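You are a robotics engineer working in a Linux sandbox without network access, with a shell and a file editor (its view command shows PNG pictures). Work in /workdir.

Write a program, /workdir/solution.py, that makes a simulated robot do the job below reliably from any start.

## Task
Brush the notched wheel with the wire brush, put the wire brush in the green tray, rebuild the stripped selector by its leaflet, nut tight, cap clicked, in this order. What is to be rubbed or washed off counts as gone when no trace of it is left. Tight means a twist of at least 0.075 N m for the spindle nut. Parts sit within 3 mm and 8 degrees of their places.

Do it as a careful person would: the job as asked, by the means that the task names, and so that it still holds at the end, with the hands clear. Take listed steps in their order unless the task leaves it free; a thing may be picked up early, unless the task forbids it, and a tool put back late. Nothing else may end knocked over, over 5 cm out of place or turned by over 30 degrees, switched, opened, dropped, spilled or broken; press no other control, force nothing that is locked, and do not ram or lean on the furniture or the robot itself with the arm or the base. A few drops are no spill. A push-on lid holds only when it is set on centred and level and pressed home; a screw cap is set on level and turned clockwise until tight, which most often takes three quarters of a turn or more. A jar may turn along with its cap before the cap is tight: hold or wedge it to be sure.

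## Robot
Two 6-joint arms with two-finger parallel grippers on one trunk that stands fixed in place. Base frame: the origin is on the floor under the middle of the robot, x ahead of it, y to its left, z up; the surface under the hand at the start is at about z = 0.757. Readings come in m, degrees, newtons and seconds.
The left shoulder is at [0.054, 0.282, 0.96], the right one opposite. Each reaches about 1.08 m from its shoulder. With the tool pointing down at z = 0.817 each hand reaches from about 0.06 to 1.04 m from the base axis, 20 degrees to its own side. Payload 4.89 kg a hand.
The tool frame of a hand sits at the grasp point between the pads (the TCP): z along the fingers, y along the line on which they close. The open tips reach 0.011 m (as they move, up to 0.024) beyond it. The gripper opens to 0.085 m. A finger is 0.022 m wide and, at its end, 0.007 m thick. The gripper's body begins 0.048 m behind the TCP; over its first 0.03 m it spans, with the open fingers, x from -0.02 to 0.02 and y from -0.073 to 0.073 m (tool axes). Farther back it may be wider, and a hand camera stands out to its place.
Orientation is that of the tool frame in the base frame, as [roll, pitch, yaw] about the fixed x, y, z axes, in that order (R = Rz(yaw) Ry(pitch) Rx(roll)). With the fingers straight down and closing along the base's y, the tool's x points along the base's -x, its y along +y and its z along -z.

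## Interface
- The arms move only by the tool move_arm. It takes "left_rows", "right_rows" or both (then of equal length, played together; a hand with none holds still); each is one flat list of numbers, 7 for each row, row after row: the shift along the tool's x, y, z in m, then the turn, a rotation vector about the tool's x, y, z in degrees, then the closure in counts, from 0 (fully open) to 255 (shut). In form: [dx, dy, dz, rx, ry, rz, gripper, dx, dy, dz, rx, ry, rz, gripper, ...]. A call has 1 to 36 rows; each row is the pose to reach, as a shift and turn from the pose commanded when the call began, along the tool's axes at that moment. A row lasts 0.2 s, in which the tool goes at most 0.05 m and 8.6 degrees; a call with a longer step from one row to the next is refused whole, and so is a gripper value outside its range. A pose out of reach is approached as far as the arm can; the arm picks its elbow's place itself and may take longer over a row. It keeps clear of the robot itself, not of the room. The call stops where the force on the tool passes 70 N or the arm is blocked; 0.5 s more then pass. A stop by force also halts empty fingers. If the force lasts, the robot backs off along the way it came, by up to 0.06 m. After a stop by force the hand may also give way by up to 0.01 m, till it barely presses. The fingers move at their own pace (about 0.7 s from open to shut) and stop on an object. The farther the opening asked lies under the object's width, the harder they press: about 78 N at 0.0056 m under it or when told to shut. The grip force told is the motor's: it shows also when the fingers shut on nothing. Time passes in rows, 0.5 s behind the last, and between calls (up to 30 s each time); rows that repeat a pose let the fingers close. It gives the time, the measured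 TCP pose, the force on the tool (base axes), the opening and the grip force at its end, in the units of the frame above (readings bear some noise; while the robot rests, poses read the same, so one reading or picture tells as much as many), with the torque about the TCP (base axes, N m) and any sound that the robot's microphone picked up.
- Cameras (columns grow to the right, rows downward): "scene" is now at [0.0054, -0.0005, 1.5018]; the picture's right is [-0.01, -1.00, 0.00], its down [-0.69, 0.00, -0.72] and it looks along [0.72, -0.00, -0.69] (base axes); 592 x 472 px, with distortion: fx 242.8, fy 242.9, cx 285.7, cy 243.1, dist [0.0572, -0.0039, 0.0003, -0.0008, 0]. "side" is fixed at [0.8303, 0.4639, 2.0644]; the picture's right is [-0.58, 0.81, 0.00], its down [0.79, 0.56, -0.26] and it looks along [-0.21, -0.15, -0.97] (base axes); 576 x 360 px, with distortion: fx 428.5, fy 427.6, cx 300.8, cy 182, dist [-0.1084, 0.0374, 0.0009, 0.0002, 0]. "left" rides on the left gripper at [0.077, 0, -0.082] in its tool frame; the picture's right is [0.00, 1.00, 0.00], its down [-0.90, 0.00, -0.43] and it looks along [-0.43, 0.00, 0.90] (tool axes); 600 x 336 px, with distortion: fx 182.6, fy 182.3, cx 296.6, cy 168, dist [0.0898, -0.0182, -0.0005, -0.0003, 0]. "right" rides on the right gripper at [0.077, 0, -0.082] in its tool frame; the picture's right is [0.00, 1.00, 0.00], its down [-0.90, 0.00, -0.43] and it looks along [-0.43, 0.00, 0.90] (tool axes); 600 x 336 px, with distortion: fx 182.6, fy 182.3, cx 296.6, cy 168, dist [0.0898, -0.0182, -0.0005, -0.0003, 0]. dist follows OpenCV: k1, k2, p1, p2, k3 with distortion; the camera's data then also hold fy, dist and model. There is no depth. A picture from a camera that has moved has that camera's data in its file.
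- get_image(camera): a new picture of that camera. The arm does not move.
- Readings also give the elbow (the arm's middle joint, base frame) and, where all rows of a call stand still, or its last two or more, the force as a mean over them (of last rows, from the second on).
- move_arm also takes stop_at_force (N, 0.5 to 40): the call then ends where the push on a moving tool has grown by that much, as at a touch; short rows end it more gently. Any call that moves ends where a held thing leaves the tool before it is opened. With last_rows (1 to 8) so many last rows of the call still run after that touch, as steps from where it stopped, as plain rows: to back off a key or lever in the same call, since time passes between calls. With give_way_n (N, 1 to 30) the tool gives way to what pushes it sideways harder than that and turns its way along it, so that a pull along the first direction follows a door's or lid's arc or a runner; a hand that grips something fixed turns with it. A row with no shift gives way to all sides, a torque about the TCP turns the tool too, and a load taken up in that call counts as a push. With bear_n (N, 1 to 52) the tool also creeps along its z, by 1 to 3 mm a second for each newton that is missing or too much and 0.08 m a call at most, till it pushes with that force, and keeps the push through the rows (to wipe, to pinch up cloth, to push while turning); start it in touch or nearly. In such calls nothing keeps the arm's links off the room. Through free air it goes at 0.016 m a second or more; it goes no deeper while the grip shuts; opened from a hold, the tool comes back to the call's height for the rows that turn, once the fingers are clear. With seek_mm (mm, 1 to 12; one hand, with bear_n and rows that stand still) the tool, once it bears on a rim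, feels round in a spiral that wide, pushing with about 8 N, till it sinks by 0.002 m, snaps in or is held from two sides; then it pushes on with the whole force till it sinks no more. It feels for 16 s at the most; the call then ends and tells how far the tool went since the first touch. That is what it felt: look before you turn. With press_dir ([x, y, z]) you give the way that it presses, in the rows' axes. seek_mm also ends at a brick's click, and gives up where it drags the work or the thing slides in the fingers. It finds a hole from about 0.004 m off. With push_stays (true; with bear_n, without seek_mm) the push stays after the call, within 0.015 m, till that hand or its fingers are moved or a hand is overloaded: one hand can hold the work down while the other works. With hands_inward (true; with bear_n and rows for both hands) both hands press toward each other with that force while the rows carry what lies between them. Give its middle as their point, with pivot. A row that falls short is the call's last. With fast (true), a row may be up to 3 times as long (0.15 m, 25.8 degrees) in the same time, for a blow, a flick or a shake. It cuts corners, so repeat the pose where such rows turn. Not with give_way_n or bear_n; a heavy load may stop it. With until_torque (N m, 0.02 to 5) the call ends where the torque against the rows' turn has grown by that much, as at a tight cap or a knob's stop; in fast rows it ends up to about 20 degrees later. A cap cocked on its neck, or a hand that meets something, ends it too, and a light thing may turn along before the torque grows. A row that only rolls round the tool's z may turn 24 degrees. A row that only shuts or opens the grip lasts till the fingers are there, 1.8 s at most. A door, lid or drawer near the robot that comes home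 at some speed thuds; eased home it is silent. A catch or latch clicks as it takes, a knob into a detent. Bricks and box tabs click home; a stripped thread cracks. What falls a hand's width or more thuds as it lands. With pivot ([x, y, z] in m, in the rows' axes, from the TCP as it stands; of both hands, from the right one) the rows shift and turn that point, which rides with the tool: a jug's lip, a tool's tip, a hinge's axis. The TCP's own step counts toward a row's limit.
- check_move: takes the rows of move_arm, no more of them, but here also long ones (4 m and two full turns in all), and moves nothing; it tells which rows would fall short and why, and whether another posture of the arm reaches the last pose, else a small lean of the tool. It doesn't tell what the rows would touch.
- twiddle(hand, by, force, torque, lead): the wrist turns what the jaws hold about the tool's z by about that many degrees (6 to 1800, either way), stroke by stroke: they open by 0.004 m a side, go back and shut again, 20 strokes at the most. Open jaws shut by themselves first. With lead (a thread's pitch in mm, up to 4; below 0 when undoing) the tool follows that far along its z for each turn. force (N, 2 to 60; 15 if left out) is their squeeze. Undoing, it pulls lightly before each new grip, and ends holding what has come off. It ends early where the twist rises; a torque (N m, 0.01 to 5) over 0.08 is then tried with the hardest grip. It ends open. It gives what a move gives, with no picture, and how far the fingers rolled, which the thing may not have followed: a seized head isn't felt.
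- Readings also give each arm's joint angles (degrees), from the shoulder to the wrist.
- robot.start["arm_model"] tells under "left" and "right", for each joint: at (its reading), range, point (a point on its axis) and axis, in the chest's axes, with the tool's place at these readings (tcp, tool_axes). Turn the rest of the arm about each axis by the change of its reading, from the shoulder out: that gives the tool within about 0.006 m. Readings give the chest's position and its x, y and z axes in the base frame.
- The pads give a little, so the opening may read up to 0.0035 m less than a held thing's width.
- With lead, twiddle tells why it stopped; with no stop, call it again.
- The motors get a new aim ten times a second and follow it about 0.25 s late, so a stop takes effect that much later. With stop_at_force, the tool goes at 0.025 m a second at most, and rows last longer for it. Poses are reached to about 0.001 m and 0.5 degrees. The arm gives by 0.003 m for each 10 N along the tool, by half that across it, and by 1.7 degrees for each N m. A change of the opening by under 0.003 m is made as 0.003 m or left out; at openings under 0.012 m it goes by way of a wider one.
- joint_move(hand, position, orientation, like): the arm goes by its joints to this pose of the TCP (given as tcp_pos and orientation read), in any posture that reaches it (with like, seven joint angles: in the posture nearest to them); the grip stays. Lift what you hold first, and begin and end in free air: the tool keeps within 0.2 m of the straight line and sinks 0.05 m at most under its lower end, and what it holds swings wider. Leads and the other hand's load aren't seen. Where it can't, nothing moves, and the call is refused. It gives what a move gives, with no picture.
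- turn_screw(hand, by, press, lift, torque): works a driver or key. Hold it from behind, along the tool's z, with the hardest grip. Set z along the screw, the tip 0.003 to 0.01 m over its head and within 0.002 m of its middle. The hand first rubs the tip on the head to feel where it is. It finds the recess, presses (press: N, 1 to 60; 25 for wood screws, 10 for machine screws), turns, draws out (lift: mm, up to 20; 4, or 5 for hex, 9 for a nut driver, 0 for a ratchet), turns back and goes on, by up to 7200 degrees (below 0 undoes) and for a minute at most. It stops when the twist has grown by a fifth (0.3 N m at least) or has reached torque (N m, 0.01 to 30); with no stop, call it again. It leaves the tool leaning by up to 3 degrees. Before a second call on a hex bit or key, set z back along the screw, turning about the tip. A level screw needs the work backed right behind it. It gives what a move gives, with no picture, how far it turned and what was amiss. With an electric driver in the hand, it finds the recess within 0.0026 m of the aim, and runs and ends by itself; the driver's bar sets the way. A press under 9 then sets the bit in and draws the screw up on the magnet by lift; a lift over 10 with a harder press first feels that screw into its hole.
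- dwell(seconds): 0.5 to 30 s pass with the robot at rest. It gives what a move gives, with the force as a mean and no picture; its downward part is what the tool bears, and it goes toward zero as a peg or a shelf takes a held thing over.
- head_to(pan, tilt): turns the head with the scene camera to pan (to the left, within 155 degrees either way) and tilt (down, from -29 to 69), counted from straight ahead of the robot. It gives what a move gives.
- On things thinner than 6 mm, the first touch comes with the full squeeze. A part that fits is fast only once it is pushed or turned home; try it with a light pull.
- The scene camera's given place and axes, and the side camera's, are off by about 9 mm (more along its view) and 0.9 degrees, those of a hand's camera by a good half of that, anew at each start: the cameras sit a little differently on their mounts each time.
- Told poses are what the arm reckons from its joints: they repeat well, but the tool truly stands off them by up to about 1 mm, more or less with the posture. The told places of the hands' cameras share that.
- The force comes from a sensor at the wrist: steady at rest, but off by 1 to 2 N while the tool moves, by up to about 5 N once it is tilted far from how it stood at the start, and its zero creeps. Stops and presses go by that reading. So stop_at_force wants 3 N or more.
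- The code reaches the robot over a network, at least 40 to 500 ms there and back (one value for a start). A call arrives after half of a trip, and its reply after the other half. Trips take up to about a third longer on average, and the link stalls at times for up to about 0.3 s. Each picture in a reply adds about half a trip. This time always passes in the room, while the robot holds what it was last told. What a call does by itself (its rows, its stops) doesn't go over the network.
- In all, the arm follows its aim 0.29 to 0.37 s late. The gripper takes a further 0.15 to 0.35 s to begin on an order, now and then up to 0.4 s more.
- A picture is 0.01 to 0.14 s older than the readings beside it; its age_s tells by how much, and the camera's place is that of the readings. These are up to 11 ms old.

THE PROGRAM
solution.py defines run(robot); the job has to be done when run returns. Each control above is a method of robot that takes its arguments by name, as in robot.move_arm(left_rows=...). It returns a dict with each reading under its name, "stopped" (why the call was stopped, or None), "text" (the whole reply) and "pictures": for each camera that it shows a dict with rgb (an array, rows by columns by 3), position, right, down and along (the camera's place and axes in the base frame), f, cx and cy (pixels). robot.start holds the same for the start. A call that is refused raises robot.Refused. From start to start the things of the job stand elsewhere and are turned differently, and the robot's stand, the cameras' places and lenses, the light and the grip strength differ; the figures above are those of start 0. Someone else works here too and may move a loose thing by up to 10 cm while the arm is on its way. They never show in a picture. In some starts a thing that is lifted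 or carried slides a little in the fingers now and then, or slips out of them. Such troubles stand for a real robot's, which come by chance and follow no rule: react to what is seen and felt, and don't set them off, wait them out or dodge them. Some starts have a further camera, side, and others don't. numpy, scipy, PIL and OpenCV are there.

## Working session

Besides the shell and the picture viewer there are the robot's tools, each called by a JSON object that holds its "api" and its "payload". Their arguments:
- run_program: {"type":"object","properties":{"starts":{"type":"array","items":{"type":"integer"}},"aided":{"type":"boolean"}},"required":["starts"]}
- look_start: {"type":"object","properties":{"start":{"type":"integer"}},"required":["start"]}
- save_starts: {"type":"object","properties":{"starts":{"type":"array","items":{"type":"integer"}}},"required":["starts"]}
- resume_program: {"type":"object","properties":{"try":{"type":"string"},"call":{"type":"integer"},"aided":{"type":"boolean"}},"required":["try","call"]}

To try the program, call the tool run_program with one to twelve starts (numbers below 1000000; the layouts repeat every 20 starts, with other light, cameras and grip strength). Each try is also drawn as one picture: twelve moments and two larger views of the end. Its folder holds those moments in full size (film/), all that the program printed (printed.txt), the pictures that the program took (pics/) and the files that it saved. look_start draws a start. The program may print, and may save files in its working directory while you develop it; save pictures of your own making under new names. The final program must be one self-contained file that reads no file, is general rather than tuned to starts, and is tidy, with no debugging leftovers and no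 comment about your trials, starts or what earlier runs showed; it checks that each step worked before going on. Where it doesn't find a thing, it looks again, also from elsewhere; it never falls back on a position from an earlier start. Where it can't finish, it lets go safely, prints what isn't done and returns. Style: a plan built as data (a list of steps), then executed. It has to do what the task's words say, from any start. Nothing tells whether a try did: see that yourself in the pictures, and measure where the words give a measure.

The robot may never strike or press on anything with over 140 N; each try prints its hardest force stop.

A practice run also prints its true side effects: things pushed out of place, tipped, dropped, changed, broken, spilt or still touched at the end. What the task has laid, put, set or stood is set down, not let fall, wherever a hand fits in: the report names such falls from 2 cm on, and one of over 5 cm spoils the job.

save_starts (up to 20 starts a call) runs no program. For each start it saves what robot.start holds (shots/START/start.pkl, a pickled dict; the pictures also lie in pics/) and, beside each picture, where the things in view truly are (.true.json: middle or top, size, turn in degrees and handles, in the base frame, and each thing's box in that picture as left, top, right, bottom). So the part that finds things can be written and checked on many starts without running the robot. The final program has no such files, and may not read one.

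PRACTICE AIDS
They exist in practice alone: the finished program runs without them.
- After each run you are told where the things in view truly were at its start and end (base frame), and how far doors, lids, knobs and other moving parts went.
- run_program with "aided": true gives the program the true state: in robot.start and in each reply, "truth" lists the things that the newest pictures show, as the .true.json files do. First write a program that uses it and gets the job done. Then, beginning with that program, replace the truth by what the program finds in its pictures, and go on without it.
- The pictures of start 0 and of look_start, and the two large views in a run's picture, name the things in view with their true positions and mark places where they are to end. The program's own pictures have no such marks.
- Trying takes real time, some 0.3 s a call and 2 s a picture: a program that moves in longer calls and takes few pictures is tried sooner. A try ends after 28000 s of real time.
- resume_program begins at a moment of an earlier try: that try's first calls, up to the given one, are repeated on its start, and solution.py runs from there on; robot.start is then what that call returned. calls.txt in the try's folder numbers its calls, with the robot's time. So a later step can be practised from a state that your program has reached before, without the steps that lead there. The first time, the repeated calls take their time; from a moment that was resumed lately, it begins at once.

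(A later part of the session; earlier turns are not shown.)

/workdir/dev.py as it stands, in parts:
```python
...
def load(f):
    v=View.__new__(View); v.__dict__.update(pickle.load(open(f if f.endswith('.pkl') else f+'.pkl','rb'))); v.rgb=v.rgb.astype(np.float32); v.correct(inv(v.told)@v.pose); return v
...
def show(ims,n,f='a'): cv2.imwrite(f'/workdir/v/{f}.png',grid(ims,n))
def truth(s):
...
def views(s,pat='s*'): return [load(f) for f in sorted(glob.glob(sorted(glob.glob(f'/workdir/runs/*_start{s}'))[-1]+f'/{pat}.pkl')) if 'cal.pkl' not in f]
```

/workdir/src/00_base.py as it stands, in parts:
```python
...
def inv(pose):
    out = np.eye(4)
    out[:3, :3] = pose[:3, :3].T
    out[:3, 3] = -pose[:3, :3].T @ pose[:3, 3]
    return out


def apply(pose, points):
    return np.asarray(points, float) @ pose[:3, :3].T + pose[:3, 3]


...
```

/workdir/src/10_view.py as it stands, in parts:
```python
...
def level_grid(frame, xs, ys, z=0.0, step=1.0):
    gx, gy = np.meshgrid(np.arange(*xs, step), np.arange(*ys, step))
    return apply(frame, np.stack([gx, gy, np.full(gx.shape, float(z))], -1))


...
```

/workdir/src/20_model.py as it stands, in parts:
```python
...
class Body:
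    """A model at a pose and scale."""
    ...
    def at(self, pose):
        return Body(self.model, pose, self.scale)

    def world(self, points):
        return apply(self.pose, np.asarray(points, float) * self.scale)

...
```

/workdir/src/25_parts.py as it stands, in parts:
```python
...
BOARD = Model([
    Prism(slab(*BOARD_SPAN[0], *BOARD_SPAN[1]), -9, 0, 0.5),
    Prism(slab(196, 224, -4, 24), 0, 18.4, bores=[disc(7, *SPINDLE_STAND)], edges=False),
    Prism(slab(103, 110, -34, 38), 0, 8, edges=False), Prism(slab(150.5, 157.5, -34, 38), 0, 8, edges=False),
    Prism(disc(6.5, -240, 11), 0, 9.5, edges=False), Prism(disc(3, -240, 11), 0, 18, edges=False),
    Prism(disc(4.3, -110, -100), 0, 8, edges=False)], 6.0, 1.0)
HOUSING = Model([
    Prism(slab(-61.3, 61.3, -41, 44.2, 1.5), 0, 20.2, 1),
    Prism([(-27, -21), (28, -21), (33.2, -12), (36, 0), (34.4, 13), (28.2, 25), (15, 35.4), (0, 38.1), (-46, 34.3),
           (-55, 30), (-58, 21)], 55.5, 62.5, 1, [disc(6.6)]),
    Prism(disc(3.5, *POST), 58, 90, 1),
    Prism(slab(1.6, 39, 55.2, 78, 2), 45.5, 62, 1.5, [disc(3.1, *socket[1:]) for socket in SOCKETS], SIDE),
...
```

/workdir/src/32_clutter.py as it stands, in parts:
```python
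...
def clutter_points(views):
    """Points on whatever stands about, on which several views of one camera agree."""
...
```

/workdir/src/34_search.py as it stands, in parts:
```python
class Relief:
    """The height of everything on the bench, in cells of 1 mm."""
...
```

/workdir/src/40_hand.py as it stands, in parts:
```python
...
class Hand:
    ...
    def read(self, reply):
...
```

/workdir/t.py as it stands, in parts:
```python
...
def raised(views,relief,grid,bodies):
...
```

View /workdir/runs/018_start104/film.png

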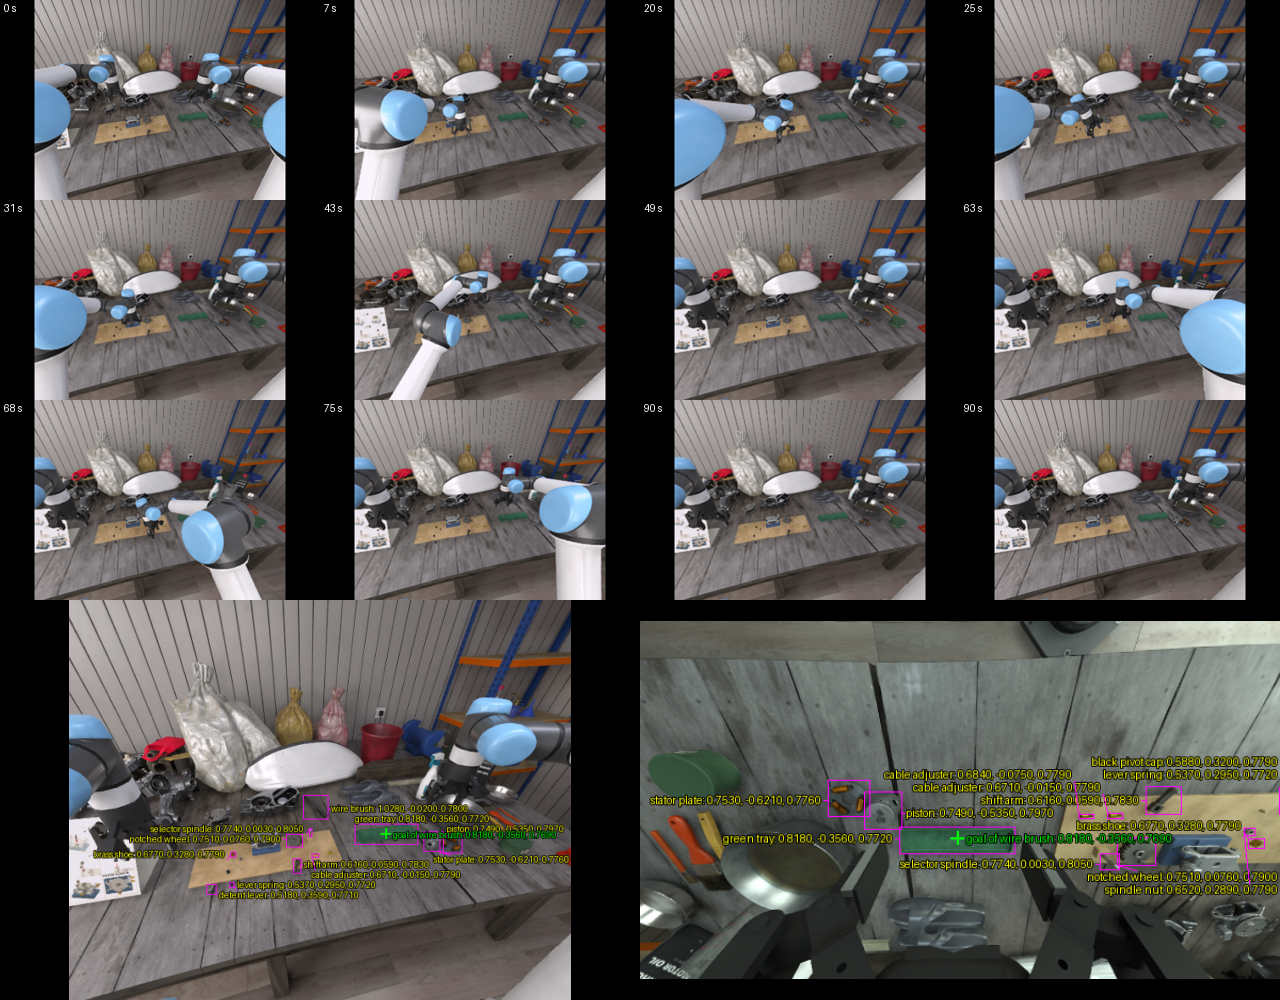

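```bash
cd /workdir && grep -h "true spindle nut\|true selector spindle" runs/016_start0/log.txt | tail -3; tail -12 runs/017_start0/log.txt | cut -c1-200; python3 - <<'EOF'
import re
s=open('t.py').read()
s=s[:s.index('out=[]')]+'''
out=[]
for s in (100,101,102,103,104,106,107,108,109):
    vs=views(s,'sr*');T=truth(s)
    z,bp,sc,hp,tp=pickle.load(open(f'runs/018_start{s}/world.p','rb'))
    bs=[Body(BOARD,bp,sc),Body(HOUSING,hp,sc)]
    rel=Relief(z,bs[:1]);g=level_grid(bp,(0,560),(0,420),0,2)
    m,v=raised(vs,rel,g,bs)
    a=np.repeat((v*1500).clip(0,255)[...,None],3,2).astype(np.uint8)
    c=clutter_points(vs);q=apply(inv(bp),c);H=np.zeros(v.shape,np.float32);k=(q[:,0]>0)&(q[:,0]<558)&(q[:,1]>0)&(q[:,1]<418)
    np.maximum.at(H,((q[k,1]/2).astype(int),(q[k,0]/2).astype(int)),q[k,2]+15)
    out+=[a[::-1],cv2.applyColorMap((H*4).clip(0,255).astype(np.uint8),cv2.COLORMAP_JET)[::-1]]
im=cv2.imread('start0/pics/000_scene.png');sd=cv2.imread('start0/pics/000_side.png')
fs=sorted(glob.glob('runs/018_start104/film/*'))
out+=[cv2.resize(im[135:225,280:400],(280,210),interpolation=2)]+[cv2.resize(cv2.imread(fs[i])[190:310,x:x+160],(280,210),interpolation=2) for i,x in((2,180),(3,140),(7,260))]
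show(out,6)
'''
open('t.py','w').write(s.replace('d<340','d<420'))
EOF
python3 t.py
```

```text
  true spindle nut [-0.13  0.51 92.  ] yaw -68.0 tilt 0 [87. 96.]
  true spindle nut [-0.13  0.51 89.  ] yaw 113.0 tilt 0 [84. 93.]
  true spindle nut [-0.13  0.51 88.  ] yaw -124.0 tilt 0 [83. 92.]
ad1 near [-0.02  0.11  0.  ] [ 0.    0.   -0.79]
at [13.65  0.6  21.4 ] gap 20.9 sq 0 F [0.  0.  0.6] T [ 0.01 -0.01  0.01] t 494.1 
shut [13.65  0.6  21.5 ] gap 12.8 sq 78 F [ 0.3 -0.1  0.8] T [0.01 0.01 0.01] t 495.7 
up [ 13.65   0.5  111.5 ] gap 0.0 sq 62 F [ 0.4  0.7 -0.3] T [-0.09  0.05 -0.01] t 498.4 
ad13 inhand [0. 0. 0.] [ 0.  0. -0.]
ad13 inhand [0. 0. 0.] [ 0.  0. -0.]
in [59.4   9.23 70.97] [30.1   0.18 -0.11] gap 0.0 F [ 0.4 -2.5  0.8] T [-0.06  0.15 -0.02] t 504.4 
  true cable adjuster [62.07 31.18 70.  ] yaw 89.0 tilt 94 [62. 78.]
  true cable adjuster [ 270.21 -101.76    6.  ] yaw 91.0 tilt 90 [-3. 14.]
  true cable adjuster [62.07 31.18 70.  ] yaw 89.0 tilt 94 [62. 78.]
  true cable adjuster [ 270.21 -101.76    6.  ] yaw 91.0 tilt 90 [-3. 14.]
  true selector housing [-1.09  1.54 45.  ] yaw 0.0 tilt 0 [ 0. 90.]
```

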